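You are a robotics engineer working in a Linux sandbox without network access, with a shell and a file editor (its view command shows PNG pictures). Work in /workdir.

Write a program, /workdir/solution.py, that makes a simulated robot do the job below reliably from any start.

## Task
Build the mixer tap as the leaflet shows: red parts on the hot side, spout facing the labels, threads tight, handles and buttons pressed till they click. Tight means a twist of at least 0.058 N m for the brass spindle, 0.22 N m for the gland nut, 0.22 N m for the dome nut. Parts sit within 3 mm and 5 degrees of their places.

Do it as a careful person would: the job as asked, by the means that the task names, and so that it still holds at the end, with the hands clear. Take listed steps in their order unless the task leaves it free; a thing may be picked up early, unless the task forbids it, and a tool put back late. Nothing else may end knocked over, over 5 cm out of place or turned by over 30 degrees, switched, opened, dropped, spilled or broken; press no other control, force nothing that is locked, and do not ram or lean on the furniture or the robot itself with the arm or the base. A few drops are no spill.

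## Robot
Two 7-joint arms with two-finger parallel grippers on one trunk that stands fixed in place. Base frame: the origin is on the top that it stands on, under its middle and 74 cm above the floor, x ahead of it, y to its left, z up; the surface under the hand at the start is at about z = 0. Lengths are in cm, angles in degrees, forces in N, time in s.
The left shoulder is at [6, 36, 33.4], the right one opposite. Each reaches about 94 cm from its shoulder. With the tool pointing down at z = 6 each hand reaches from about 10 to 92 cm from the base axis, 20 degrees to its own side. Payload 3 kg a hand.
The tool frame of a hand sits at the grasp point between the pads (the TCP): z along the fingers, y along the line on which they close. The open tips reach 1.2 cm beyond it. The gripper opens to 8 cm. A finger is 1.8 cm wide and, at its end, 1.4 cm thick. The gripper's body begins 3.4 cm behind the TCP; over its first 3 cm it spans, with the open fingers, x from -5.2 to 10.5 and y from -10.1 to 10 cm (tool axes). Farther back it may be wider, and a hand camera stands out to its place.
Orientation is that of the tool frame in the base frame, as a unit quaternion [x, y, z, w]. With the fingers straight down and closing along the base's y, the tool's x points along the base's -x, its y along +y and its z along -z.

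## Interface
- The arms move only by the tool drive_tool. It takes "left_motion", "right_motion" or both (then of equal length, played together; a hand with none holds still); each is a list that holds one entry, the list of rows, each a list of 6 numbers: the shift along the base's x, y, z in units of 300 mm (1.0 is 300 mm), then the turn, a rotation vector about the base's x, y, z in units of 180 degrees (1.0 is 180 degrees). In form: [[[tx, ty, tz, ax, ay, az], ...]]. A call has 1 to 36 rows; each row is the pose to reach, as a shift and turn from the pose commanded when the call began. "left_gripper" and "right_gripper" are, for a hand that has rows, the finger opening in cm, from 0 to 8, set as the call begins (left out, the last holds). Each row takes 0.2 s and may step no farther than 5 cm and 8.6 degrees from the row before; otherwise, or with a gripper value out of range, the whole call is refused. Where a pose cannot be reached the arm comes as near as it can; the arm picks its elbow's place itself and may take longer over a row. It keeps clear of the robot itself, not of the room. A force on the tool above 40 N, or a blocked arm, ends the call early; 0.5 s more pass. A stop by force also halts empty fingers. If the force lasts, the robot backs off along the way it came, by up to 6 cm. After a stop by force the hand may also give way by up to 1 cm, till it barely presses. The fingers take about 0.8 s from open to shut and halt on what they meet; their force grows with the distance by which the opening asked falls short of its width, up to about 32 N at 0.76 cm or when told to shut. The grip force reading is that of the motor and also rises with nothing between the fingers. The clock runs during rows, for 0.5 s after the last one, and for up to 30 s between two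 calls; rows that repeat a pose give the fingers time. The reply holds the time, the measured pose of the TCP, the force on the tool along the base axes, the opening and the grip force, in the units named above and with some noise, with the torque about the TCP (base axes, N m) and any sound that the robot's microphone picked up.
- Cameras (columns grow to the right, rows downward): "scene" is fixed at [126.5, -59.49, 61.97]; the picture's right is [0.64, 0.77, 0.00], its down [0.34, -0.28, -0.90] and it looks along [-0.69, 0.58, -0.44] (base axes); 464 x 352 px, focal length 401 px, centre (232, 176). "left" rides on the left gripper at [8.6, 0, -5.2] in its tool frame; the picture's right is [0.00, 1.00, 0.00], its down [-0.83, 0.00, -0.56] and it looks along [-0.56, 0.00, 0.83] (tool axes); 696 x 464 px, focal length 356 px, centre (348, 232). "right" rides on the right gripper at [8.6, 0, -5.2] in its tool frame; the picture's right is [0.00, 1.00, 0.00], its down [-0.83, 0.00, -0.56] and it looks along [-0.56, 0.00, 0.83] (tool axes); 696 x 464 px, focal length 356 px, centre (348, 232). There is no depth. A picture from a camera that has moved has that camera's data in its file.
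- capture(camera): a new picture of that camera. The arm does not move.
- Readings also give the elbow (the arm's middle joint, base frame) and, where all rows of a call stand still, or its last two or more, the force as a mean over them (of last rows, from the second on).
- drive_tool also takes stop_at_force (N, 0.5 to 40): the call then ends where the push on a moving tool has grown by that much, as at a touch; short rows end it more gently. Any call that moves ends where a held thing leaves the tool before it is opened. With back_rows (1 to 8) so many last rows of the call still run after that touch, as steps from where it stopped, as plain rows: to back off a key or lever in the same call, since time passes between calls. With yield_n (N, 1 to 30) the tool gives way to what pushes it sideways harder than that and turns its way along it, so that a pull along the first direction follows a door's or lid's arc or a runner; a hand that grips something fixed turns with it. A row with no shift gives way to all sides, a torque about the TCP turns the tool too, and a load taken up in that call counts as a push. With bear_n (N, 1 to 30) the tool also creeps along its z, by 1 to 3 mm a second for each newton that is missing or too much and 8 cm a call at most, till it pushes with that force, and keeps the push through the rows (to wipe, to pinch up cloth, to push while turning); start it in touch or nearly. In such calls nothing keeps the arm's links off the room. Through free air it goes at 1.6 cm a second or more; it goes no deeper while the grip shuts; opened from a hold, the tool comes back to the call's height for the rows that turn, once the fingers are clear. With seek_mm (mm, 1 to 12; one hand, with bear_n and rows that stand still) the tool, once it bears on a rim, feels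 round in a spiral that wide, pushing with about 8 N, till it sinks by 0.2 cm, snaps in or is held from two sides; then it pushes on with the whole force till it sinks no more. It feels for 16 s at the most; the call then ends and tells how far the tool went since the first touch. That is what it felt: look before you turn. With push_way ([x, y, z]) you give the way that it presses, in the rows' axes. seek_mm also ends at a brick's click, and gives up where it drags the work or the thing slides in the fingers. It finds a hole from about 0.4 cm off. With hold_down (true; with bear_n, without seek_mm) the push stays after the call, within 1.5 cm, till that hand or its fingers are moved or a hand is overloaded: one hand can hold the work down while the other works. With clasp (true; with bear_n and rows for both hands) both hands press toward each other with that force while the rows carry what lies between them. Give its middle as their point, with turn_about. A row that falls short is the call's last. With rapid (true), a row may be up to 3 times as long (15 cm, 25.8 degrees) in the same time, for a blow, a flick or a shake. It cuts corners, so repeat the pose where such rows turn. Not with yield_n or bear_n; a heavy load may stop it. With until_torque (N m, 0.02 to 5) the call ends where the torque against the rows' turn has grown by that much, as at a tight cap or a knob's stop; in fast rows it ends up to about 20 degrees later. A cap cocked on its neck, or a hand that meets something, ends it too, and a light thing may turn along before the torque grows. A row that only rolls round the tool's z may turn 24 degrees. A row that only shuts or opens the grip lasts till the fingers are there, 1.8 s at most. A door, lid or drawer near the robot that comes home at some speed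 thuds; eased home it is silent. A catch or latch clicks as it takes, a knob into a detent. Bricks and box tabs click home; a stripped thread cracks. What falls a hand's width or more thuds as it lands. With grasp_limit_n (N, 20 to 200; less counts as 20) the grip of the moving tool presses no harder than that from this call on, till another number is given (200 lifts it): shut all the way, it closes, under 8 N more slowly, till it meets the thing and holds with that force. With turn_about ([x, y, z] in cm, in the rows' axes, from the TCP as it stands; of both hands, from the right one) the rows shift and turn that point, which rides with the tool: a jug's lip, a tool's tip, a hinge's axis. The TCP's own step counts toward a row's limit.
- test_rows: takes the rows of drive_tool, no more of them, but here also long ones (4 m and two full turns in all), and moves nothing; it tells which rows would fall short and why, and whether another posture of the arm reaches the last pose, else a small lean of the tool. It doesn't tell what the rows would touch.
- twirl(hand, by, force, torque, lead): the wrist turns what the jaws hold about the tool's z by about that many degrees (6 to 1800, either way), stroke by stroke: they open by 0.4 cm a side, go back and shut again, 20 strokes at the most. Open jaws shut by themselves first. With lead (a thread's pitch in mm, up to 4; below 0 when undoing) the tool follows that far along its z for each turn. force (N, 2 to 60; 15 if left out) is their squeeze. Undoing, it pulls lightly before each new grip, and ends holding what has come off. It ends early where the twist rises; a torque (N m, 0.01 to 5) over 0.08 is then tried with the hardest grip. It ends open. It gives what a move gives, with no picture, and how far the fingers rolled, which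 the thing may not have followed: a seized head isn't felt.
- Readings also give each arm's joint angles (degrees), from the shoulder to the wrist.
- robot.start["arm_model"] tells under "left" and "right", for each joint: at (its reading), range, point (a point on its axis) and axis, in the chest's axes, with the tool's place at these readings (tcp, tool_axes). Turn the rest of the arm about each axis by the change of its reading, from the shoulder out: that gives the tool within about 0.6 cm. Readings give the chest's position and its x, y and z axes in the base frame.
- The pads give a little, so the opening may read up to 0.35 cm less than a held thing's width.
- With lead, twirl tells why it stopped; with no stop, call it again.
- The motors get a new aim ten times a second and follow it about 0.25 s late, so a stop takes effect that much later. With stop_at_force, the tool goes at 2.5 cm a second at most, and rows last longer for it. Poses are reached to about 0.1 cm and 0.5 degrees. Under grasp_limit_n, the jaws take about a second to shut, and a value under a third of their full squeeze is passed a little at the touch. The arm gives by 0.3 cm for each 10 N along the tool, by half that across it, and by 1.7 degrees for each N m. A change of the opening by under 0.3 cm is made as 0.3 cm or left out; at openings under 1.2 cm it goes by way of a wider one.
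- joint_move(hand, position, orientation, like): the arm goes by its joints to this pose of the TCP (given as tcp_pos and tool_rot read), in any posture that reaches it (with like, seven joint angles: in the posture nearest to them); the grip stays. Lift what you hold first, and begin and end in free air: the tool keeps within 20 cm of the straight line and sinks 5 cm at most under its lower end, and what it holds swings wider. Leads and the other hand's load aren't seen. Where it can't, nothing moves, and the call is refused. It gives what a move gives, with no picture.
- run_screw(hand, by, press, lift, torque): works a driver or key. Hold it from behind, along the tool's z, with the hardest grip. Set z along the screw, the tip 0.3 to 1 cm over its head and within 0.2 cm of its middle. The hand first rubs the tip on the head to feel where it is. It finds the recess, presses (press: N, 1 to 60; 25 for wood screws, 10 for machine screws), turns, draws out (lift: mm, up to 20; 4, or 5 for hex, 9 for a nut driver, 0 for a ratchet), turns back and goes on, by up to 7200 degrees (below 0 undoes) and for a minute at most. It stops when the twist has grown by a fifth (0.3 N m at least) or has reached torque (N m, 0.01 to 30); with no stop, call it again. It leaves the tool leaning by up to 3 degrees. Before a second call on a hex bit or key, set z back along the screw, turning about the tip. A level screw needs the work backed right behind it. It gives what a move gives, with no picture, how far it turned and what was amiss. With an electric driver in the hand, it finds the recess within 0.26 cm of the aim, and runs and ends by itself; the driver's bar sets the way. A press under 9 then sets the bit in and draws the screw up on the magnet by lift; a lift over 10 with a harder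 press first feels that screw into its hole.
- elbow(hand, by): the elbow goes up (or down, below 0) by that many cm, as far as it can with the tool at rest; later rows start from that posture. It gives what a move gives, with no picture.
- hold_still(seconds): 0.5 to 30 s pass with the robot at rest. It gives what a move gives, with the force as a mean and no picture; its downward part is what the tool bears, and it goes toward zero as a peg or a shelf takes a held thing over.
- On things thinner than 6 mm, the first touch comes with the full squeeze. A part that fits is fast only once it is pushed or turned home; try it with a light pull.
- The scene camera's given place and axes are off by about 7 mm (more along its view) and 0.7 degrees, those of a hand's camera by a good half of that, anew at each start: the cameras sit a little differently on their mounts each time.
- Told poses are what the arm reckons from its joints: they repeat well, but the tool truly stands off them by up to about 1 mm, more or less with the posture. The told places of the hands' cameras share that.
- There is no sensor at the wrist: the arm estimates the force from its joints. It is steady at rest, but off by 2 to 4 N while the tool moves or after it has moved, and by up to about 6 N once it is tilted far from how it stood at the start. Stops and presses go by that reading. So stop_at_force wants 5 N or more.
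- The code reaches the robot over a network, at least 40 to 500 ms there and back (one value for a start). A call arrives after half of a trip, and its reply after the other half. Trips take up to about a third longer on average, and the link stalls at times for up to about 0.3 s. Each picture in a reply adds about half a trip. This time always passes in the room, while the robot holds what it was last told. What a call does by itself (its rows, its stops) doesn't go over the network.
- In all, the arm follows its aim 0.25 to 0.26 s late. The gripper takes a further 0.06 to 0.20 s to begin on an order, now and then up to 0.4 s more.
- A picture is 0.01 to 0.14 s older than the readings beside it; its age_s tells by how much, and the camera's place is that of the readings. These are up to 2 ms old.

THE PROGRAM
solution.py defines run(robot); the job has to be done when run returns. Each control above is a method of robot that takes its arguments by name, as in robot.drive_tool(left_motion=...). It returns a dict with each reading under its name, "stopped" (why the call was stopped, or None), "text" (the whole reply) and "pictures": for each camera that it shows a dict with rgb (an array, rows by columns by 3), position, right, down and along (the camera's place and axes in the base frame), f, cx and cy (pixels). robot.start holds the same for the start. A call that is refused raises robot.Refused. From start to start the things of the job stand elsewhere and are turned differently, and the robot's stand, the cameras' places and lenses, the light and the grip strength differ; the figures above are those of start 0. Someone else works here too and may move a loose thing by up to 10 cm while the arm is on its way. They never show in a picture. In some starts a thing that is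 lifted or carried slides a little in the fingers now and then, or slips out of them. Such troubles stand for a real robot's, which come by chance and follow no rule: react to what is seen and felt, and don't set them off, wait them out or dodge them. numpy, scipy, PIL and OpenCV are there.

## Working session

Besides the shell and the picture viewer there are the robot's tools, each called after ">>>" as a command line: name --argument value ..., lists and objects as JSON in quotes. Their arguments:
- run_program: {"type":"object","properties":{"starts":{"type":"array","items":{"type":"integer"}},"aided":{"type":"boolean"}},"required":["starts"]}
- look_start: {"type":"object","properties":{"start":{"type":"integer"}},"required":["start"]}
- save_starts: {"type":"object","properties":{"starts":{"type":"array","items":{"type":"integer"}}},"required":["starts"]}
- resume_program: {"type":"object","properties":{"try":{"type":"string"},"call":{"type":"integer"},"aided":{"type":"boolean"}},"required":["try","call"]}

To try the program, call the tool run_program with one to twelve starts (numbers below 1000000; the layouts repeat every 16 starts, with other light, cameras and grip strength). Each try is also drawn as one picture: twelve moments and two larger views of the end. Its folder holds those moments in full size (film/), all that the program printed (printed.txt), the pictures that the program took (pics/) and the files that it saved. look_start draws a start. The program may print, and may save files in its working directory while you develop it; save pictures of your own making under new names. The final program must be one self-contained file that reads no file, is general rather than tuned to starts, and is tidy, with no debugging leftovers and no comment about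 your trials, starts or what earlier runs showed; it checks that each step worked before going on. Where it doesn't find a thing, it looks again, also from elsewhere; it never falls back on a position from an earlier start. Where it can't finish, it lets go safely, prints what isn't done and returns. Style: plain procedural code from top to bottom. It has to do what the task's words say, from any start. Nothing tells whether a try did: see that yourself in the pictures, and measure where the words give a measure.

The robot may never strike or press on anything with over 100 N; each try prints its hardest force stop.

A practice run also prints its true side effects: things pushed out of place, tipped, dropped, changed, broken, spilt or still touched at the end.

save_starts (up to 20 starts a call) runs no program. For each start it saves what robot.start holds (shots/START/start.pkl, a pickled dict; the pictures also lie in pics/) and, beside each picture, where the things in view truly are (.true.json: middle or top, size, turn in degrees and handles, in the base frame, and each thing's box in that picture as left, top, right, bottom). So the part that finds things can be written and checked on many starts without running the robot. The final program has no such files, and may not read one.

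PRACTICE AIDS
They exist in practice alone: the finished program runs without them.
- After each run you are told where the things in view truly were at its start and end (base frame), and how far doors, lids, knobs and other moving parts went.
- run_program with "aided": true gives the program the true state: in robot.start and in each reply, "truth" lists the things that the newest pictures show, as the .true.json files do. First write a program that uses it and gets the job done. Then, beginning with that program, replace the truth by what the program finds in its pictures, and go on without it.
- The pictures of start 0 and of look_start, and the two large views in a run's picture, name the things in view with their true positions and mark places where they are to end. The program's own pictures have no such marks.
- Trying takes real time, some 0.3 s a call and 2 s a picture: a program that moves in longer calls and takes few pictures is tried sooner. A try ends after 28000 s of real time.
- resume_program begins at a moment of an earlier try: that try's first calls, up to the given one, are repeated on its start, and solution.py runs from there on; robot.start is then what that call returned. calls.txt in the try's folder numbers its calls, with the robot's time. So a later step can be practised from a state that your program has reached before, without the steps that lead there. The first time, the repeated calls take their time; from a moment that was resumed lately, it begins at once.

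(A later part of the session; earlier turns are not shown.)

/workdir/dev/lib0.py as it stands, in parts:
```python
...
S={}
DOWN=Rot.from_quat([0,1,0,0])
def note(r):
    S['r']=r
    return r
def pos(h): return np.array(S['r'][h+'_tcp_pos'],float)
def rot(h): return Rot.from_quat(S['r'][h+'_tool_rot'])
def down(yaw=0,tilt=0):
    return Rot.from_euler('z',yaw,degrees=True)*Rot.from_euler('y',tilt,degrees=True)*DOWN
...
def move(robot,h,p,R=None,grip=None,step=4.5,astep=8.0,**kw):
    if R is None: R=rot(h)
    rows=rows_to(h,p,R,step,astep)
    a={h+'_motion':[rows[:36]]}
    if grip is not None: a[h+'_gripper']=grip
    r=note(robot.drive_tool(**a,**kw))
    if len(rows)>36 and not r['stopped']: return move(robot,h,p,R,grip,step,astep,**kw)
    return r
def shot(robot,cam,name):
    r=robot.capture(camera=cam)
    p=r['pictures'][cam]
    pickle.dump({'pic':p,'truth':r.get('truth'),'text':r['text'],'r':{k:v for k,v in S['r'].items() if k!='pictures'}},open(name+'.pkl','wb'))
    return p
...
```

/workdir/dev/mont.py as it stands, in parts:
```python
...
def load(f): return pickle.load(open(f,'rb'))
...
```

```bash
cd /workdir; cat > dev/t1.py <<'EOF'
import pickle,numpy as np,cv2,glob
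from scipy.spatial.transform import Rotation as Rot
for hh in ('left','right'):
  A=[];B=[];ang=[]
  for f in sorted(glob.glob('runs/00[345]_start0/*.pkl')):
    D=pickle.load(open(f,'rb')); d=D['r']; p=D['pic']
    if p['rgb'].shape[0]<400: continue
    h=min(('left','right'),key=lambda h:abs(np.linalg.norm(p['position']-np.array(d[h+'_tcp_pos']))-10.05))
    if h!=hh: continue
    R=Rot.from_quat(d[h+'_tool_rot']).as_matrix()
    A.append(np.c_[np.eye(3),R]);B.append(p['position']-np.array(d[h+'_tcp_pos']))
    a=R.T@p['along']; ang.append(np.degrees(np.arctan2(-a[0],a[2])))
  A=np.vstack(A);B=np.concatenate(B)
  x=np.linalg.lstsq(A,B,rcond=None)[0]; print(hh,x.round(3),(A@x-B).std(),np.mean(ang))
EOF
python3 dev/t1.py
cat > dev/vis0.py <<'EOF'
import numpy as np, cv2
from scipy.spatial.transform import Rotation as Rot
from scipy.optimize import least_squares

def unit(v):
    v=np.asarray(v,float)
    return v/(np.linalg.norm(v,axis=-1,keepdims=True)+1e-12)
PITCH=np.radians(34.22)
MOUNT_R=np.array([[0,-np.cos(PITCH),-np.sin(PITCH)],[1,0,0],[0,-np.sin(PITCH),np.cos(PITCH)]])
MOUNT_T=np.array([8.62,0,-5.19])
def make_view(pic,bias=np.zeros(3),gap=8):
    R=Rot.from_matrix(np.c_[pic['right'],pic['down'],pic['along']]).as_matrix()@MOUNT_R.T
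    return dict(img=pic['rgb'].astype(np.float32),f=pic['f'],c=np.array([pic['cx']-.5,pic['cy']-.5]),toolR=R,tcp=pic['position']-bias-R@MOUNT_T,gap=gap)
def camera(v,cal):
    return v['toolR']@MOUNT_R@Rot.from_rotvec(cal[:3]).as_matrix(), v['tcp']+v['toolR']@(MOUNT_T+cal[3:6])
def project(v,cal,P):
    R,o=camera(v,cal)
    q=(P-o)@R
    return q[...,:2]/q[...,2:]*v['f']+v['c']
def inside(prof,P):
    r=np.hypot(P[...,0],P[...,1]);h=P[...,2]
    res=np.zeros(r.shape,bool)
    for (r0,h0),(r1,h1) in zip(prof,np.roll(prof,-1,0)):
        if h0!=h1: res^=((h0>h)!=(h1>h))&(r<r0+(h-h0)*(r1-r0)/(h1-h0))
    return res
def outline(prof,eye,step=0.1):
    """returns per-point (vertex index float, theta), tangents"""
    prof=np.asarray(prof,float); sharp=prof[:,2]; pr=prof[:,:2]
    n=len(pr); I=[];TH=[];T=[]
    rho=np.hypot(eye[0],eye[1]);phi=np.arctan2(eye[1],eye[0])
    def facing(k,th):
        d=pr[(k+1)%n]-pr[k%n]
        return -(d[1]*(rho*np.cos(th-phi)-pr[k%n][0])-d[0]*(eye[2]-pr[k%n][1]))
    for k in range(n):
        r,h=pr[k]
        if r>0 and sharp[k]>=0:
            th=np.linspace(0,2*np.pi,max(12,int(2*np.pi*r/step)),endpoint=False)
            if not sharp[k]: th=th[facing(k,th)*facing(k-1,th)<0]
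            I.append(np.full(len(th),float(k)));TH.append(th);T.append(np.c_[-np.sin(th),np.cos(th),0*th])
        d=pr[(k+1)%n]-pr[k]
        if d[1]<0 and r>0 and sharp[k]>-2:
            c=(r+d[0]/d[1]*(eye[2]-h))/rho
            if abs(c)<1:
                m=max(1,int(np.hypot(*d)/step))
                for t in (phi+np.arccos(c),phi-np.arccos(c)):
                    I.append(k+(np.arange(m)+.5)/m);TH.append(np.full(m,t));T.append(np.tile(unit([d[0]*np.cos(t),d[0]*np.sin(t),d[1]]),(m,1)))
    I,TH,T=np.concatenate(I),np.concatenate(TH),np.vstack(T)
    P=points(prof,I,TH)
    ray=P[:,None]+unit(eye-P)[:,None]*np.arange(.08,5,.08)[:,None]
    k=ray.copy(); rr=np.hypot(k[...,0],k[...,1]); k[...,:2]*=(1+0.015/(rr+1e-6))[...,None]
    ok=~(inside(pr,ray)&inside(pr,k)).any(1)
    return I[ok],TH[ok],T[ok]
def points(prof,I,TH):
    pr=np.asarray(prof,float)[:,:2]; pr=np.vstack([pr,pr[:1]]); x=np.arange(len(pr))
    r=np.interp(I,x,pr[:,0]);h=np.interp(I,x,pr[:,1])
    return np.c_[r*np.cos(TH),r*np.sin(TH),h]
def sample(img,uv):
    uv=uv.astype(np.float32)
    return cv2.remap(img,uv[...,0],uv[...,1],cv2.INTER_LINEAR,borderMode=cv2.BORDER_REPLICATE)
def find_edges(v,uv,nrm,reach):
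    s=np.arange(-reach-1,reach+1.01,.5)
    c=sample(v['img'],uv[:,None]+nrm[:,None]*s[:,None])
    g=np.linalg.norm(c[:,2:]-c[:,:-2],axis=2)/(c.mean((1,2))[:,None]+25); s=s[1:-1]
    g=cv2.GaussianBlur(g,(5,1),1.0)
    peak=(g[:,1:-1]>=g[:,:-2])&(g[:,1:-1]>g[:,2:])
    sc=peak*np.minimum(g[:,1:-1],.4)*np.exp(-(s[1:-1]/reach)**2*1.5)
    k=sc.argmax(1)+1; i=np.arange(len(k))
    a,b,c=g[i,k-1],g[i,k],g[i,k+1]
    off=s[k]+.25*np.clip((a-c)/np.minimum(a-2*b+c,-1e-6),-1,1)
    w=np.clip((b-.04)/.15,0,1)*peak.any(1)
    return uv+nrm*off[:,None],w
def axis_frame(a):
    a=unit(a); x=unit(np.cross([0.01,1,0.02],a) if abs(a[1])<.9 else np.cross([1,0,0],a))
    return np.c_[x,np.cross(a,x),a]
def general_fit(views,build,x0,reaches=(8,5,3,2,2),prior=None):
    """build(x)->(cal,[(prof,pos,R,view idxs)])"""
    x=np.array(x0,float)
    for reach in reaches:
        cal,items=build(x); obs=[]
        for j,(prof,p,R,vs) in enumerate(items):
            for i in vs:
                v=views[i]; o=camera(v,cal)[1]
                I,TH,T=outline(prof,(o-p)@R)
                P=points(prof,I,TH)@R.T+p
                uv=project(v,cal,P); t=unit(project(v,cal,P+.01*T@R.T)-uv); nrm=t[:,::-1]*[1,-1]
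                e,w=find_edges(v,uv,nrm,reach)
                w=w*(uv[:,0]>3)*(uv[:,0]<692)*(uv[:,1]>3)*(uv[:,1]<v.get('vmax',330))
                obs.append((j,i,I,TH,e,nrm,w))
        def res(x):
            cal,items=build(x); r=[]
            for j,i,I,TH,e,nrm,w in obs:
                prof,p,R,_=items[j]
                r.append(w*((project(views[i],cal,points(prof,I,TH)@R.T+p)-e)*nrm).sum(1))
            if prior is not None: r.append((x-x0)/prior)
            return np.concatenate(r)
        s=least_squares(res,x,loss='cauchy',f_scale=reach/5,max_nfev=8); x=s.x
    return x,s
def draw(v,cal,items,scale=4,half=90,centre=None):
    cs=project(v,cal,centre if centre is not None else items[0][1]+items[0][2][:,2]*np.asarray(items[0][0])[:,1].mean()).round()
    M=np.array([[scale,0,-(cs[0]-half)*scale],[0,scale,-(cs[1]-half)*scale]],float)
    im=cv2.warpAffine((255*(v['img'][:,:,::-1]/255)**.7).astype(np.uint8),M,(int(2*half*scale),)*2,flags=cv2.INTER_CUBIC)
    for prof,p,R,*_ in items:
        I,TH,T=outline(prof,(camera(v,cal)[1]-p)@R,.15)
        for u in project(v,cal,points(prof,I,TH)@R.T+p):
            u=M@[*u,1]; cv2.circle(im,(int(round(u[0]*4)),int(round(u[1]*4))),4,(255,0,255),-1,shift=2)
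    return im
def grid(t,cols,out):
    t=list(t)
    while len(t)%cols: t.append(np.zeros_like(t[0]))
    cv2.imwrite(out,np.vstack([np.hstack(t[i:i+cols]) for i in range(0,len(t),cols)]))
EOF
cat > dev/m1.py <<'EOF'
import sys; sys.path.insert(0,'dev')
from vis0 import *
import pickle,glob
bias=np.array([-0.02,0.01,-0.07])
names='004_start0/hot_a 004_start0/hot_t 004_start0/hot_c 004_start0/hot_b 004_start0/post_a 004_start0/post_t 004_start0/post_c 004_start0/cold_a 004_start0/cold_t 004_start0/cold_c 003_start0/a0 003_start0/a1 003_start0/a9'.split()
V=[make_view(pickle.load(open(f'runs/{n}.pkl','rb'))['pic'],bias) for n in names]
def build(x):
    cal=x[:6]*[.01,.01,.01,1,1,1]
    ri,ro,h1,rc,rp,rt,hs,hb=x[15:23]
    bore=[(ri,0,1),(ro,0,1),(ro,-h1,-1),(rc,-h1,-1),(rc,-3,-1),(0,-3,-1),(0,-2.5,-1),(ri,-2.5,-1)]
    post=[(0,0,1),(rt-.1,0,1),(rt,-.1,-1),(rt,-hs,-1),(rp-.1,-hs,-1),(rp,-hs-.1,0),(rp,-hb,-1),(0,-hb,-1)]
    I=np.eye(3); a=range(len(V))
    return cal,[(bore,x[6:9],I,a),(bore,x[9:12],I,a),(post,x[12:15],I,[i for i in a if i!=3])]
x0=[0,0,0,0,-.3,-.3, 49.7,-11,7.7, 49.7,9,7.7, 49.7,-1,10.8, 1.05,1.33,1.5,1.7,1.05,.7,1,5]
x,s=general_fit(V,build,x0,(14,14,10,8,5,3,2,2),prior=np.array([1]*6+[3]*9+[.2]*8))
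print(x.round(3),np.median(abs(s.fun[s.fun!=0])))
cal,items=build(x)
grid([draw(V[i],cal,items,3,70,items[j][1]-[0,0,1]) for i,j in ((0,0),(1,0),(3,0),(4,2),(5,2),(7,1),(11,1),(12,2))],4,'v/a.png')
EOF
python3 dev/m1.py
```

```text
left [-0.139 -0.031  0.045  8.634  0.009 -5.207] 0.029403760446741523 34.1789138298003
right [ 1.800e-02  1.100e-02 -9.000e-02  8.635e+00  3.000e-03 -5.205e+00] 0.027923040949365208 34.22929365739129
[ -0.498  -0.135   0.554   0.35   -0.242  -1.4    50.165 -11.226   7.93
  50.146   9.349   7.897  49.875  -0.937  11.245   1.243   1.381 -35.308
   1.689   1.061   0.871   1.596   4.998] 0.4070642846788762
```

View /workdir/v/a.png

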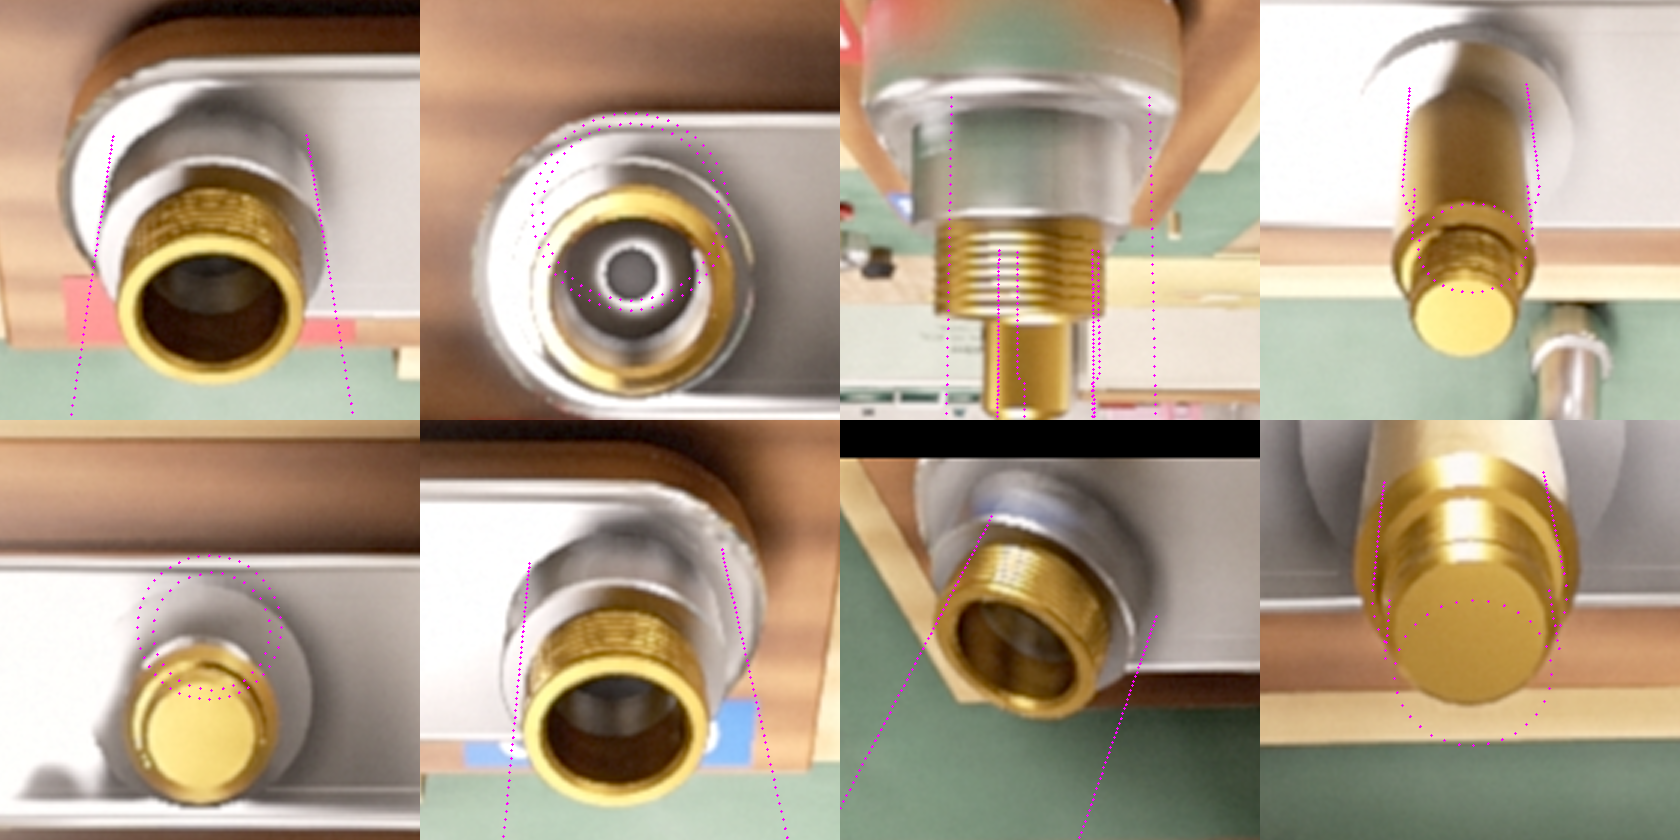

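```bash
cd /workdir; cat >> dev/vis0.py <<'EOF'

def tensor(v):
    if 'E' not in v:
        im=cv2.GaussianBlur(v['img'],(0,0),1.0)
        b=cv2.GaussianBlur(v['img'].mean(2),(0,0),4)[...,None]+25
        gx=cv2.Sobel(im,cv2.CV_32F,1,0,scale=1/8)/b; gy=cv2.Sobel(im,cv2.CV_32F,0,1,scale=1/8)/b
        xx,xy,yy=(gx*gx).sum(2),(gx*gy).sum(2),(gy*gy).sum(2)
        v['E']=np.dstack([xx-yy,2*xy])/(xx+yy+.06**2)[...,None]
    return v['E']
def shift_search(v,uv,nrm,reach):
    E=tensor(v)
    g=np.mgrid[-reach:reach+1,-reach:reach+1].reshape(2,-1).T
    e=sample(E,uv[None]+g[:,None])
    d=np.c_[nrm[:,0]**2-nrm[:,1]**2,2*nrm[:,0]*nrm[:,1]]
    sc=(e*d).sum(2).mean(1)
    return g[sc.argmax()],sc.max()
def coarse_fit(views,build,x0,reach,prior):
    cal,items=build(np.array(x0,float)); obs=[]
    for j,(prof,p,R,vs) in enumerate(items):
        for i in vs:
            v=views[i]; o=camera(v,cal)[1]
            I,TH,T=outline(prof,(o-p)@R)
            P=points(prof,I,TH)@R.T+p
            uv=project(v,cal,P); c=uv.mean(0)
            if not (20<c[0]<676 and 20<c[1]<320): continue
            t=unit(project(v,cal,P+.01*T@R.T)-uv); nrm=t[:,::-1]*[1,-1]
            d,sc=shift_search(v,uv,nrm,reach)
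            q=(P.mean(0)-p)@R
            obs.append((j,i,q,project(v,cal,P.mean(0))+d,sc))
    def res(x):
        cal,items=build(x)
        return np.concatenate([project(views[i],cal,items[j][1]+items[j][2]@q)-e for j,i,q,e,sc in obs]+[(x-x0)/prior])
    s=least_squares(res,x0,loss='soft_l1')
    s=least_squares(res,s.x,loss='cauchy')
    return s.x,s
EOF
cat > dev/m1.py <<'EOF'
import sys; sys.path.insert(0,'dev')
from vis0 import *
import pickle,glob
bias=np.array([0.018,0.011,-0.09])
names='004_start0/hot_a 004_start0/hot_t 004_start0/hot_c 004_start0/hot_b 004_start0/post_a 004_start0/post_t 004_start0/post_c 004_start0/cold_a 004_start0/cold_t 004_start0/cold_c 003_start0/a0 003_start0/a1 003_start0/a9'.split()
V=[make_view(pickle.load(open(f'runs/{n}.pkl','rb'))['pic'],bias) for n in names]
def build(x):
    cal=x[:6]*[.01,.01,.01,1,1,1]
    ri,ro,rp,rt,hs=x[15:20]
    h1=1.3;rc=1.7;hb=4
    bore=[(ri,0,1),(ro,0,1),(ro,-h1,-2),(rc,-h1,-2),(rc,-3,-2),(0,-3,-2),(0,-2.5,-2),(ri,-2.5,-2)]
    post=[(0,0,1),(rt,0,1),(rt,-hs,-2),(rp,-hs,0),(rp,-hb,-2),(0,-hb,-2)]
    I=np.eye(3); a=range(len(V))
    return cal,[(bore,x[6:9],I,a),(bore,x[9:12],I,a),(post,x[12:15],I,[i for i in a if i!=3])]
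x0=np.array([0,0,0,0,-.1,-.3, 50,-11,7.5, 50,9,7.5, 50,-1,10.8, 1.05,1.33,1.05,.7,1])
pr=np.array([1]*6+[3]*9+[.03]*5)
x,s=coarse_fit(V,build,x0,30,pr); print(x.round(3),s.fun.round(1))
x,s=coarse_fit(V,build,x,8,pr); print(x.round(3))
x,s=general_fit(V,build,x,(4,3,3,2,2),prior=pr*3)
print(x.round(3),np.median(abs(s.fun[s.fun!=0])))
cal,items=build(x)
grid([draw(V[i],cal,items,3,70,items[j][1]-[0,0,1]) for i,j in ((0,0),(1,0),(3,0),(4,2),(5,2),(7,1),(11,1),(12,2))],4,'v/a.png')
EOF
sed -i 's/MOUNT_T=np.array(\[8.62,0,-5.19\])/MOUNT_T=np.array([8.635,0,-5.205])/' dev/vis0.py; python3 dev/m1.py
```

```text
[  0.245   0.171  -0.09    0.418  -0.2    -0.427  50.53  -11.119   7.802
  50.499   9.164   7.859  50.467  -0.98   10.726   1.05    1.33    1.05
   0.7     1.   ] [ -0.1  -0.   -0.1   0.3   0.1  -0.3   0.3  -2.    0.3   0.   -0.3   0.1
   0.3  -0.2   0.1   0.6   0.1  -0.4  -0.9   0.5   0.4   0.1   0.6   0.1
 -32.5  -9.4  -0.4   0.6  -0.5  -0.1  -0.8   0.1  -0.7  -0.8   0.9  -0.1
   0.5  -0.1  -0.   -0.    0.8   0.2  -1.1   0.   -0.2   1.3   0.1  -1.4
  -0.2  -0.1  -0.1  -1.3   0.3   0.1   0.2   0.5   0.1  -0.   -0.4   0.3
   0.6  -0.4  -0.7   1.5   0.8  -0.7  -0.1   0.1   0.2   0.2  -0.1   0.4
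  -0.1  -0.1   0.2  -0.    0.1   0.2   0.1   0.1   0.2   0.   -0.    0.
   0.    0.    0.    0. ]
[ -0.135   0.086  -0.094   0.466  -0.181  -0.361  50.507 -11.105   7.803
  50.483   9.176   7.824  50.476  -0.979  10.775   1.05    1.33    1.05
   0.7     1.   ]
[ -0.111   0.116  -0.14    0.44   -0.189  -0.371  50.537 -11.105   7.828
  50.506   9.147   7.851  50.497  -0.975  10.806   1.044   1.365   1.1
   0.685   1.293] 0.4379566629080804
```

View /workdir/v/a.png

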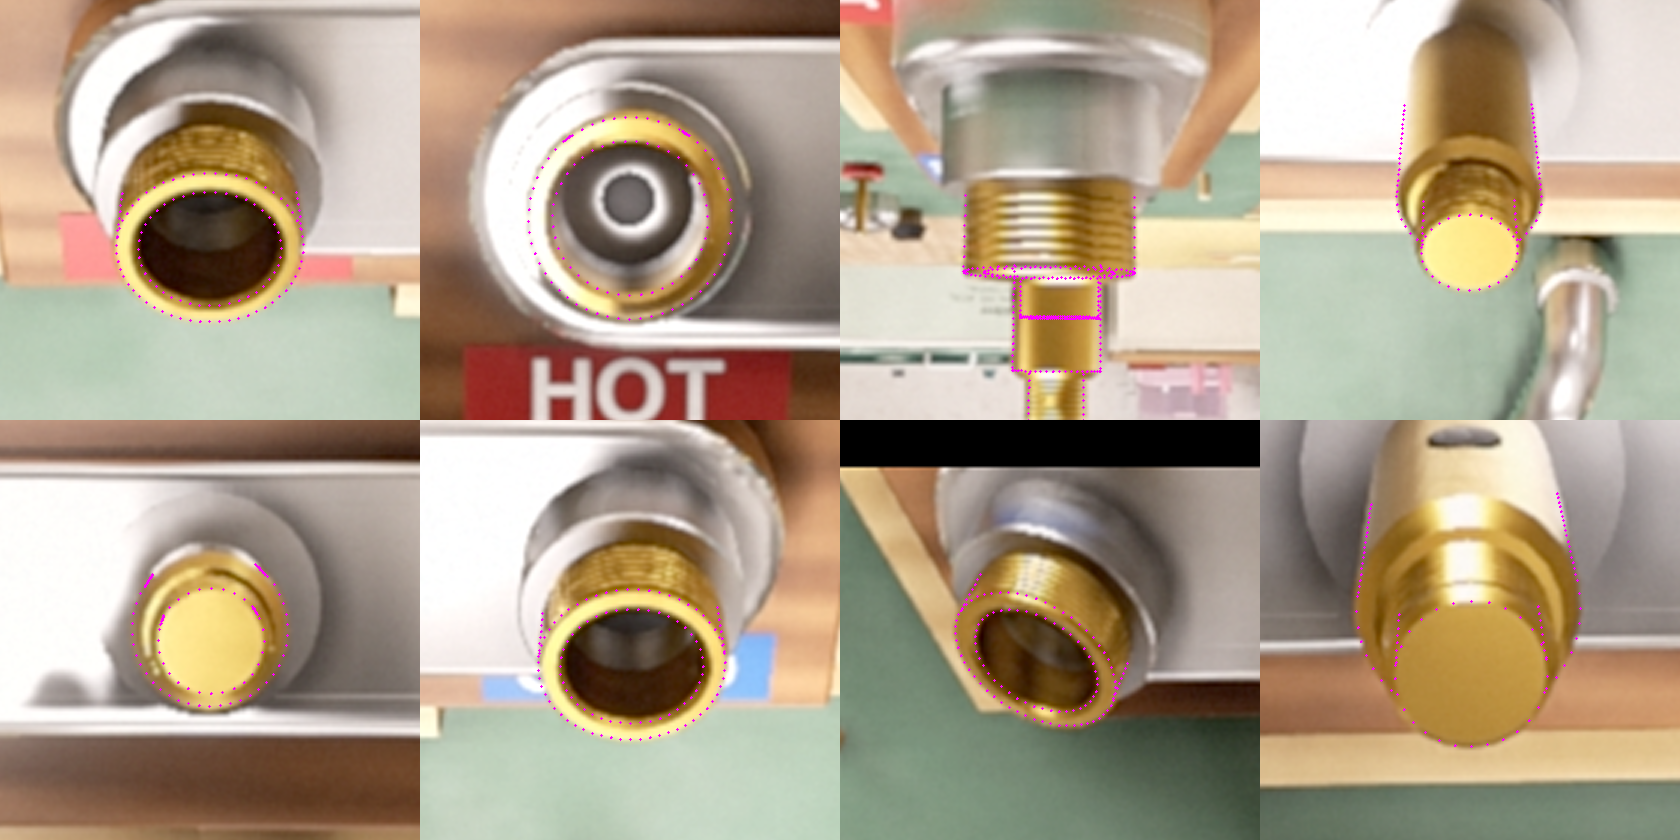

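```bash
cd /workdir; cat > dev/m2.py <<'EOF'
import sys; sys.path.insert(0,'dev')
from vis0 import *
import pickle,glob
np.set_printoptions(suppress=True,linewidth=200)
bias=np.array([0.018,0.011,-0.09])
cal=np.array([-0.00111,0.00116,-0.0014,0.44,-0.189,-0.371])
def L(n): return make_view(pickle.load(open(f'runs/004_start0/{n}.pkl','rb'))['pic'],bias)
out=[]
def go(names,p,mk,d0,axis=None):
    V=[L(n) for n in names]
    def build(x):
        R=np.eye(3) if axis is None else Rot.from_rotvec([x[-2]*.1,0,x[-1]*.1]).as_matrix()@axis_frame(axis)
        return cal,[(mk(*x[3:3+len(d0)]),x[:3],R,range(len(V)))]
    x0=np.r_[p,d0,[] if axis is None else [0,0]]; pr=np.r_[.3,.3,.02 if axis is None else .3,[.05]*len(d0),[] if axis is None else [1,1]]
    x,s=general_fit(V,build,x0,(6,4,3,2,2),prior=pr)
    print(names[0],x.round(2))
    c,it=build(x)
    for v in V[:2]: out.append(draw(v,cal,it,2.4,85))
go(['valve_a','valve_b'],[53.9,-28.5,.9],lambda a,b,c,d,e:[(0,3.2,1),(d-.05,3.2,1),(d,3.1,-1),(d,e,-1),(c,e,1),(c,b,-1),(a,b,1),(a,0,1),(0,0,1)],[.9,.4,.55,.25,.48])
go(['blue_a','blue_b'],[47.4,-27.7,.9],lambda a,b,c,d,e:[(0,e,0),(a*.4,e-(e-b)*.16,0),(a*.7,e-(e-b)*.49,0),(a,b,1),(a,c,1),(d,c,-1),(d,0,1),(0,0,1)],[1.1,1.25,.55,.62,1.5])
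go(['gland_a','gland_b'],[54.5,-34.5,.9],lambda a,b,c,d,e:[(a,e,1),(b,e,1),(c,d,1),(c,0,1),(a,0,1)],[.65,1.4,1.8,1.8,2.2])
go(['pack_a','pack_b'],[59.5,-35,1.9],lambda a,b,c,d,e:[(a,e,1),(b,e,1),(c,d,1),(c,0,1),(a,0,1)],[.65,.85,1.15,.15,.8])
go(['seal_a','seal_b'],[67,-35,1.9],lambda a,b,e:[(a,e,1),(b,e,1),(b,0,1),(a,0,1)],[1.15,1.75,.5])
go(['wash_a','wash_b'],[67,-28.5,2.1],lambda a,b,e:[(a,e,1),(b,e,1),(b,0,1),(a,0,1)],[.62,1.2,.2])
go(['hand_a','hand_b'],[64,-23.3,.9],lambda a,b,c,d,e,f,g,h:[(a,e,1),(b,e,1),(h,d,-1),(c,d,1),(c,f,1),(h,f,-1),(g,0,1),(a,0,1)],[.72,1.7,2.3,2.7,3.4,.7,1.6,2.1])
a=np.array([np.cos(np.radians(78)),np.sin(np.radians(78)),-.1])
go(['spin_a','spin_b'],np.array([43.5,-34.1,1.7])-2.9*a,lambda a,b,c,d,e,f:[(0,f,1),(a-.08,f,1),(a,f-.08,-1),(a,e,-1),(b,e,1),(b,d,-1),(c,d,1),(c,.08,-1),(c-.08,0,1),(0,0,1)],[.48,.56,.95,1.65,4.8,5.8],a)
grid(out,4,'v/a.png')
EOF
python3 dev/m2.py
```

```text
valve_a [ 53.88 -28.49   0.96   0.94   0.5    0.63   0.25   0.32]
blue_a [ 47.41 -27.71   0.94   1.09   1.25   0.52   0.67   1.67]
gland_a [ 54.53 -34.51   0.72   0.65   1.4    1.85   2.05   2.38]
pack_a [ 59.47 -35.     1.94   0.64   0.85   1.18   0.     0.81]
seal_a [ 66.99 -34.97   1.92   1.15   1.81   0.45]
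wash_a [ 67.06 -28.49   2.08   0.65   1.22   0.2 ]
hand_a [ 63.94 -23.3    0.98   0.72   1.78   2.41   2.75   3.35   0.81   1.54   2.26]
spin_a [ 42.94 -37.01   1.89   0.49   0.55   0.9    1.53   4.7    5.81   0.07   0.1 ]
```

View /workdir/v/a.png

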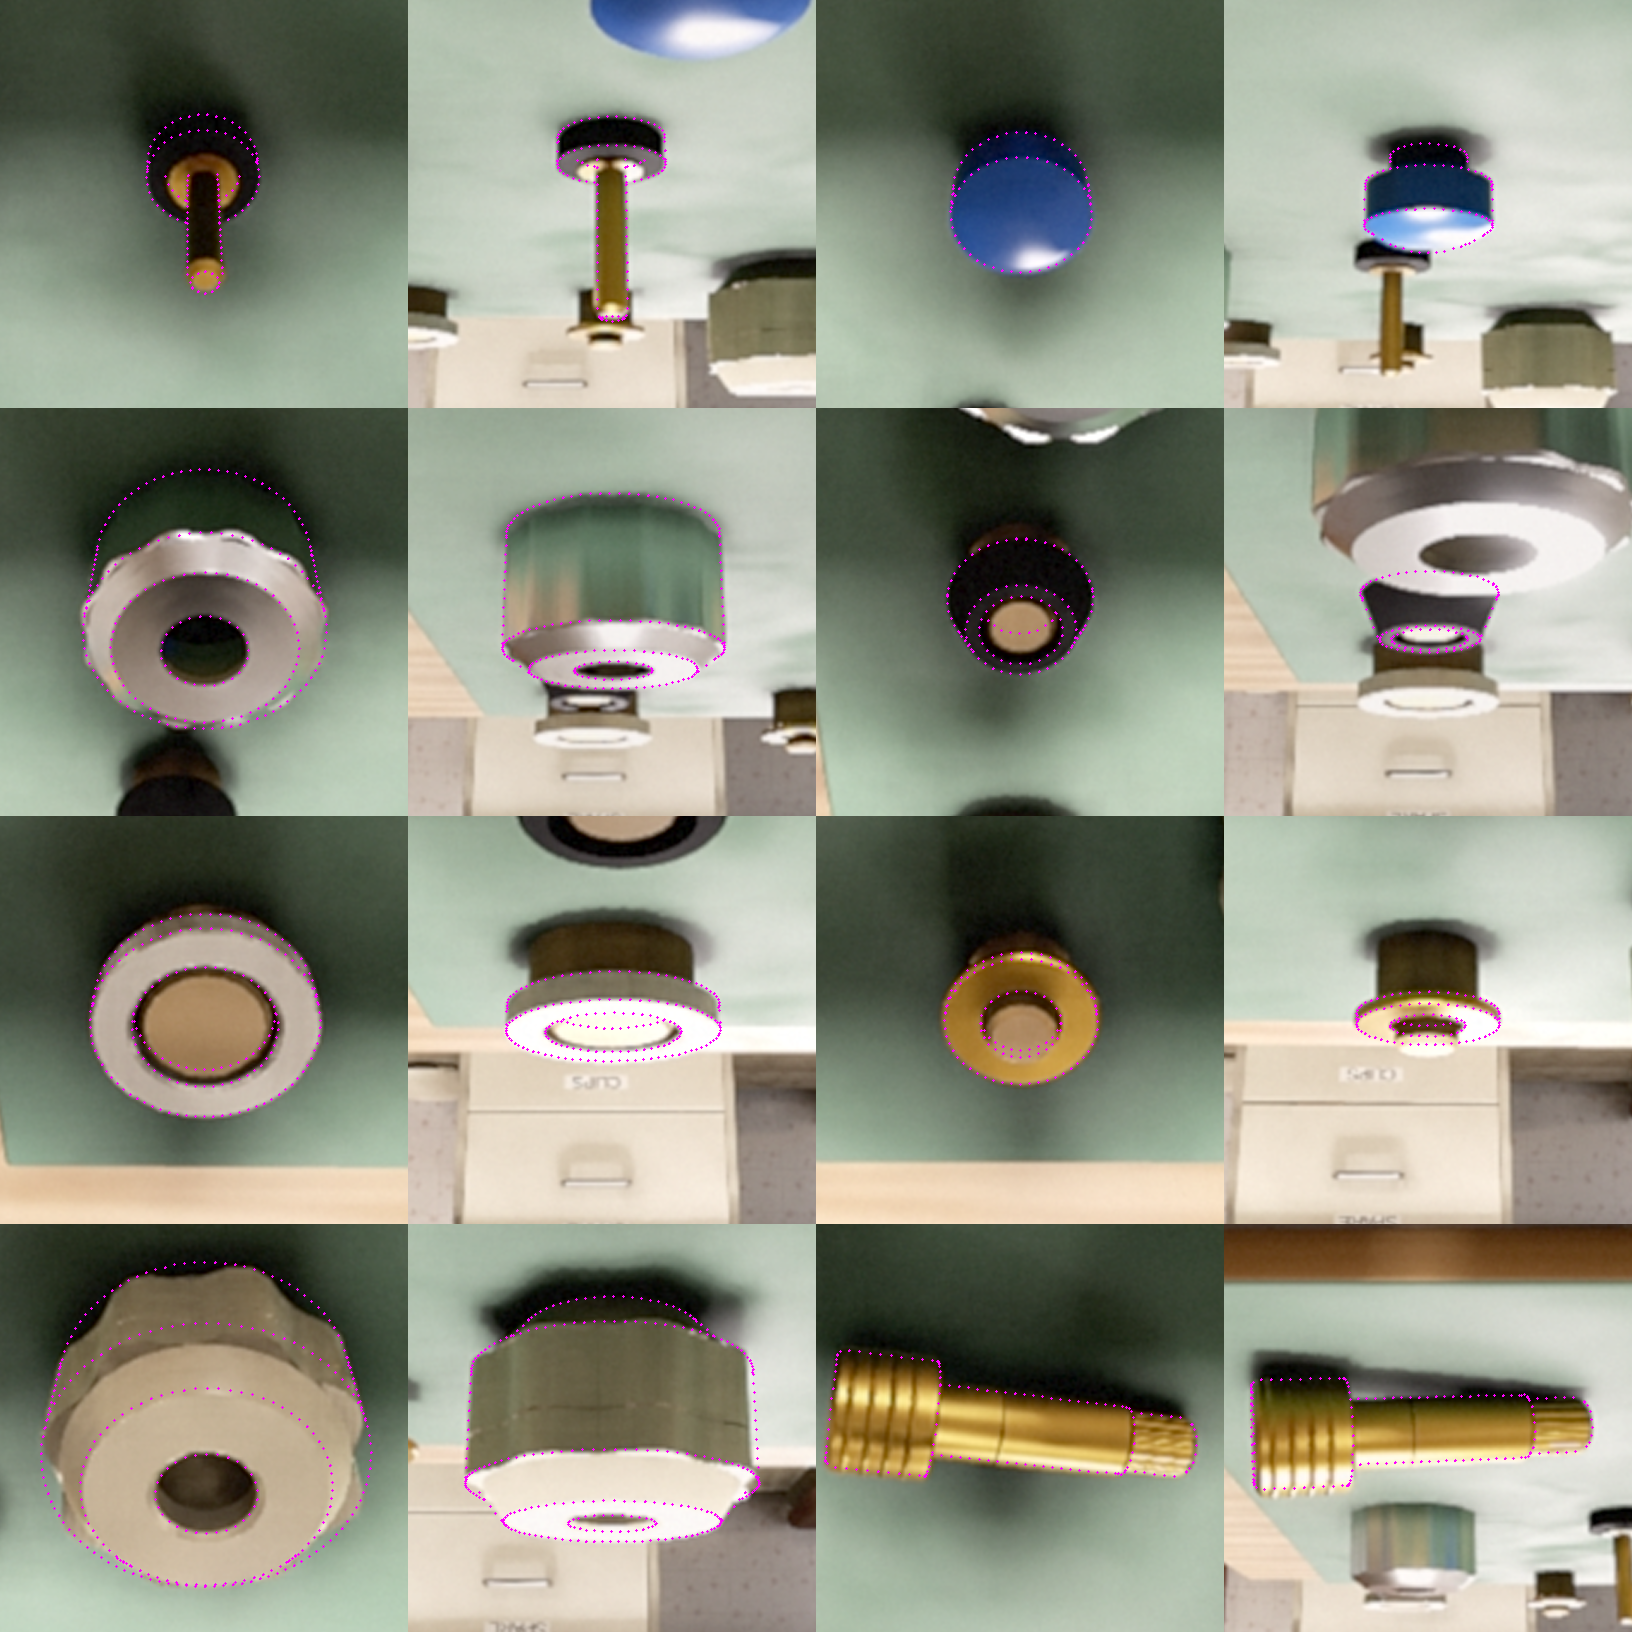

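```bash
cd /workdir && cat >> dev/lib0.py <<'EOF'
def frame(z,x):
    z=np.array(z,float);z/=np.linalg.norm(z);x=np.array(x,float);x-=z*(x@z);x/=np.linalg.norm(x)
    return Rot.from_matrix(np.c_[x,np.cross(z,x),z])
def rel(robot,h,d,n=1,grip=None,rv=(0,0,0),**kw):
    a={h+'_motion':[[list(np.array(d)*k/n/30)+list(np.array(rv)*k/n/180) for k in range(1,n+1)]]}
    if grip is not None: a[h+'_gripper']=grip
    return note(robot.drive_tool(**a,**kw))
def b(h,tag=''):
    r=S['r']
    known=('t:','left_','right_','chest','left joints','right joints')
    extra=' | '.join(l for l in r['text'].split('\n') if not l.startswith(known))
    e=(rot(h)*DOWN.inv()).as_euler('xyz',degrees=True).round(1).tolist()
    print(tag,'t',r['t'],h[0],r[h+'_tcp_pos'],e,'F',r[h+'_force'],'T',r[h+'_torque'],'gap',r[h+'_finger_gap'],r[h+'_grasp_force'],extra)
def truth(robot,names,cam='scene'):
    r=robot.capture(camera=cam)
    t=r['truth']; t=t['things'] if isinstance(t,dict) else t
    for x in t:
        if any(n in x['name'] for n in names): print('   TRUE',x['name'],x.get('centre'),x.get('yaw'),x.get('tilt'))
EOF
cat > dev/e4.py <<'EOF'
def run(robot):
    note(robot.start)
    move(robot,'left',[50,30,30],down(0))
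    h='right'
    move(robot,h,[53.9,-28.5,10],down(0),grip=3); b(h,'at')
    for k in range(3): rel(robot,h,[0,0,0]); b(h,'zero')
    for k in range(2): note(robot.hold_still(seconds=1)); b(h,'still')
    for k in range(3): rel(robot,h,[.03,0,0]); b(h,'+.03x')
    for k in range(3): rel(robot,h,[0,-.05,0]); b(h,'-.05y')
    rel(robot,h,[-.09,.15,0]); b(h,'back')
    for k in range(3):
        rel(robot,h,[0,0,-3],3); b(h,'dn')
        rel(robot,h,[0,0,3],3); b(h,'up')
    move(robot,h,[53.9,-28.5,4.3],down(0),step=2); b(h,'pre')
    rel(robot,h,[0,0,0],grip=0,grasp_limit_n=20); b(h,'grip')
    rel(robot,h,[0,0,9],3); b(h,'lift'); shot(robot,h,'v_held')
    move(robot,h,[50.52,-11.12,13.3],down(0)); b(h,'above'); 
    move(robot,h,[50.52,-11.12,12],down(0)); b(h,'above'); shot(robot,h,'v_above')
    move(robot,h,[50.52,-11.12,8],down(0),step=.5,stop_at_force=5); b(h,'in'); shot(robot,h,'v_in')
    rel(robot,h,[0,0,.15]);
    rel(robot,h,[0,0,0],grip=2); b(h,'open')
    rel(robot,h,[0,0,6],2); shot(robot,h,'v_done')
    move(robot,h,[53,-11.12,17],down(0,33)); shot(robot,h,'v_top'); truth(robot,['valve'],h)
    # spindle
    a=np.array([np.cos(np.radians(78.6)),np.sin(np.radians(78.6)),-.094]); a/=np.linalg.norm(a)
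    head=np.array([42.94,-37.01,1.87])
    R=frame([0,0,-1],-a)
    g=head+a*0.9; g[2]=2.2
    move(robot,h,[50,-30,20],down(0),grip=4)
    move(robot,h,g+[0,0,6],R); b(h,'pre')
    move(robot,h,g,R,step=1,stop_at_force=8); b(h,'down')
    rel(robot,h,[0,0,0],grip=0,grasp_limit_n=200); b(h,'grip')
    tip=rot(h).inv().apply(head+a*5.8-pos(h)); ax=rot(h).inv().apply(a); print(tip,ax)
    rel(robot,h,[0,0,18],5); b(h,'lift'); shot(robot,h,'s_held')
    RA=frame([0,1,-1],[0,-1,-1])
    move(robot,h,[58,-3,28],RA); b(h,'offer')
    T=pos(h)+rot(h).apply(tip); A=rot(h).apply(ax)
    RB=frame(-A,[0,1,-1])
    move(robot,'left',T+A*8,RB,grip=4); b('left','pre'); shot(robot,'left','s_offer8')
    move(robot,'left',T+A*3,RB); b('left','pre'); shot(robot,'left','s_offer3')
    truth(robot,['spindle'],'left'); print(T-2.9*A)
    move(robot,'left',T-A*.6+[.14,.03,0],RB,step=1,stop_at_force=8); b('left','at'); shot(robot,'left','s_offer0')
    rel(robot,'left',[0,0,0],grip=0); b('left','grip'); b(h)
    rel(robot,h,[0,0,0],grip=4); b(h,'let go'); b('left')
    rel(robot,'left',A*6,2); shot(robot,'left','s_got')
    move(robot,h,[50,-30,30],down(0))
    h='left'
    move(robot,h,[50.66,-11.09,18],down(0)); b(h,'above'); shot(robot,h,'s_above0')
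    move(robot,h,[50.66,-11.09,14.5],down(0)); b(h,'above'); shot(robot,h,'s_above1');truth(robot,['spindle'],'left')
EOF
cat dev/lib0.py dev/e4.py > solution.py
```

```text
(no output)
```

>>> run_program --starts '[0]' --aided true

```text
start 0: the program ran to its end; ended at 76 s after 60 calls; force stops 0; side effects: mx spindle hot is still touched; picture: runs/006_start0/film.png
truly, at the start (base frame, cm): red jumper valve middle [59.3, 18.1, 2.5], turned -21.0 degrees; brass washer middle [67.0, -28.5, 2.2], turned 90.0 degrees; cone packing middle [59.5, -35.0, 2.3], turned 90.0 degrees; black jumper valve middle [53.9, -28.5, 2.5], turned 155.0 degrees; brass washer middle [67.0, 26.5, 2.2], turned 90.0 degrees; cone packing middle [59.5, 33.0, 2.3], turned 90.0 degrees; spout seal middle [67.0, -35.0, 2.2], turned 90.0 degrees; swivel spout middle [65.7, 0.1, 2.9], turned -105.0 degrees; brass spindle middle [43.5, -34.1, 1.7], turned 168.0 degrees; gland nut middle [54.5, -34.5, 2.0], turned -150.0 degrees; fluted handle middle [64.0, -23.3, 2.6], turned 96.0 degrees; red index button middle [71.4, 19.7, 1.7], turned 177.0 degrees; brass spindle middle [65.6, 9.6, 1.7], turned 110.0 degrees; gland nut middle [51.3, 19.6, 2.0], turned 91.0 degrees; fluted handle middle [34.9, 25.2, 1.7], turned -141.0 degrees; blue index button middle [47.4, -27.7, 1.7], turned 146.0 degrees
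truly, at the end (base frame, cm): red jumper valve middle [59.3, 18.1, 2.5], turned -21.0 degrees; brass washer middle [67.0, -28.5, 2.2], turned 90.0 degrees; cone packing middle [59.5, -35.0, 2.3], turned 90.0 degrees; black jumper valve middle [50.5, -11.1, 7.1], turned 153.0 degrees; spout seal middle [67.0, -35.0, 2.2], turned 90.0 degrees; swivel spout middle [65.7, 0.1, 2.9], turned -105.0 degrees; brass spindle middle [50.8, -11.1, 12.2], turned -88.0 degrees; gland nut middle [54.5, -34.5, 2.0], turned -150.0 degrees; fluted handle middle [64.0, -23.3, 2.6], turned 96.0 degrees; red index button middle [71.4, 19.7, 1.7], turned 177.0 degrees; brass spindle middle [65.6, 9.6, 1.7], turned 110.0 degrees; gland nut middle [51.3, 19.6, 2.0], turned 91.0 degrees; fluted handle middle [34.9, 25.2, 1.7], turned -141.0 degrees; blue index button middle [47.4, -27.7, 1.7], turned 146.0 degrees; dome nut middle [61.0, 27.8, 1.9], turned -60.0 degrees; mixer body middle [50.5, -1.0, 5.9], turned 90.0 degrees
F [-0.1, -1.2, 0.6] T [0.35, -0.09, 0.09] gap 0.46 19.9 
above t 32.5 r [50.47, -11.11, 12.01] [0.0, -0.5, 0.0] F [0.2, -0.5, -0.1] T [0.1, 0.06, 0.11] gap 0.46 19.6 
in t 35.2 r [50.51, -11.1, 9.13] [0.3, 0.0, 0.0] F [0.1, 0.6, 2.0] T [0.05, 0.04, -0.08] gap 0.46 19.7 stopped in row 8 (right hand): the force on the tool changed by as much as was asked; the commanded pose now lies on the row's line, as far along as the tool got
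open t 37.6 r [50.52, -11.09, 9.22] [-0.1, 0.3, -0.0] F [0.7, -0.6, -0.1] T [0.15, 0.18, -0.11] gap 1.95 0.1 
   TRUE red jumper valve [59.3, 18.1, 2.5] -21.0 0
   TRUE black jumper valve [50.5, -11.1, 7.1] 153.0 0
pre t 46.0 r [43.15, -36.15, 8.2] [0.2, 0.1, 78.9] F [-0.5, 0.2, -0.4] T [0.18, -0.03, -0.03] gap 3.97 0.1 
down t 49.0 r [43.16, -36.11, 2.15] [-0.2, 0.5, 78.7] F [0.4, -0.9, 0.0] T [0.18, 0.05, -0.03] gap 3.97 0.1 
grip t 50.5 r [43.16, -36.11, 2.16] [-0.3, 0.4, 78.7] F [0.7, -1.0, 0.2] T [0.18, 0.03, -0.03] gap 1.85 31.8 
[-4.8542895   0.03197527  0.80053542] [-0.9962069  -0.00157008  0.08700194]
lift t 52.3 r [43.12, -36.12, 20.24] [-0.2, 0.5, 78.7] F [0.0, -1.1, -1.7] T [0.3, 0.05, -0.01] gap 1.85 31.5 
offer t 55.3 r [58.03, -2.96, 27.97] [0.1, -45.2, 90.0] F [-0.3, -0.9, -1.0] T [0.12, 0.11, -0.13] gap 1.85 32.8 
pre t 58.6 l [57.99, 7.09, 35.95] [0.2, -49.8, -90.3] F [0.8, 1.1, 0.3] T [-0.2, -0.03, 0.2] gap 3.99 0.1 
pre t 60.0 l [58.0, 3.39, 32.82] [0.1, -49.9, -90.1] F [1.4, 1.7, 0.1] T [-0.04, -0.09, -0.06] gap 3.99 0.1 
   TRUE brass spindle [58.0, -1.3, 29.0] -178.0 50
   TRUE brass spindle [65.6, 9.6, 1.7] 110.0 96
[57.99382261 -1.18536612 28.97678635]
at t 62.8 l [58.18, 0.52, 30.48] [-0.7, -49.6, -89.5] F [1.0, 1.6, 0.8] T [-0.07, -0.2, 0.29] gap 3.99 0.0 
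grip t 64.4 l [58.09, 0.53, 30.45] [-0.7, -49.7, -89.6] F [-2.3, 1.2, 0.8] T [-0.01, -0.13, 0.18] gap 1.09 31.7 
 t 64.4 r [58.11, -3.04, 27.95] [0.2, -45.2, 89.7] F [1.9, -1.8, -0.9] T [0.11, 0.12, -0.25] gap 1.85 32.0 
let go t 65.6 r [58.02, -2.96, 27.94] [0.2, -45.2, 89.7] F [0.4, -2.3, -0.4] T [0.26, 0.15, 0.0] gap 4.03 0.1 
 t 65.6 l [58.17, 0.52, 30.46] [-0.6, -49.5, -89.6] F [-0.1, 1.2, 1.0] T [-0.05, -0.27, 0.17] gap 1.09 31.7 
above t 73.6 l [50.61, -11.02, 18.0] [0.0, -0.5, -0.2] F [-0.7, 0.0, -1.2] T [0.03, -0.19, 0.07] gap 1.09 32.1 
above t 74.8 l [50.72, -11.12, 14.56] [-0.2, 0.2, 0.2] F [-1.0, 0.2, -0.5] T [-0.01, -0.13, 0.02] gap 1.09 32.1 
   TRUE brass spindle [50.8, -11.1, 12.2] -88.0 1
   TRUE brass spindle [65.6, 9.6, 1.7] 110.0 96
```

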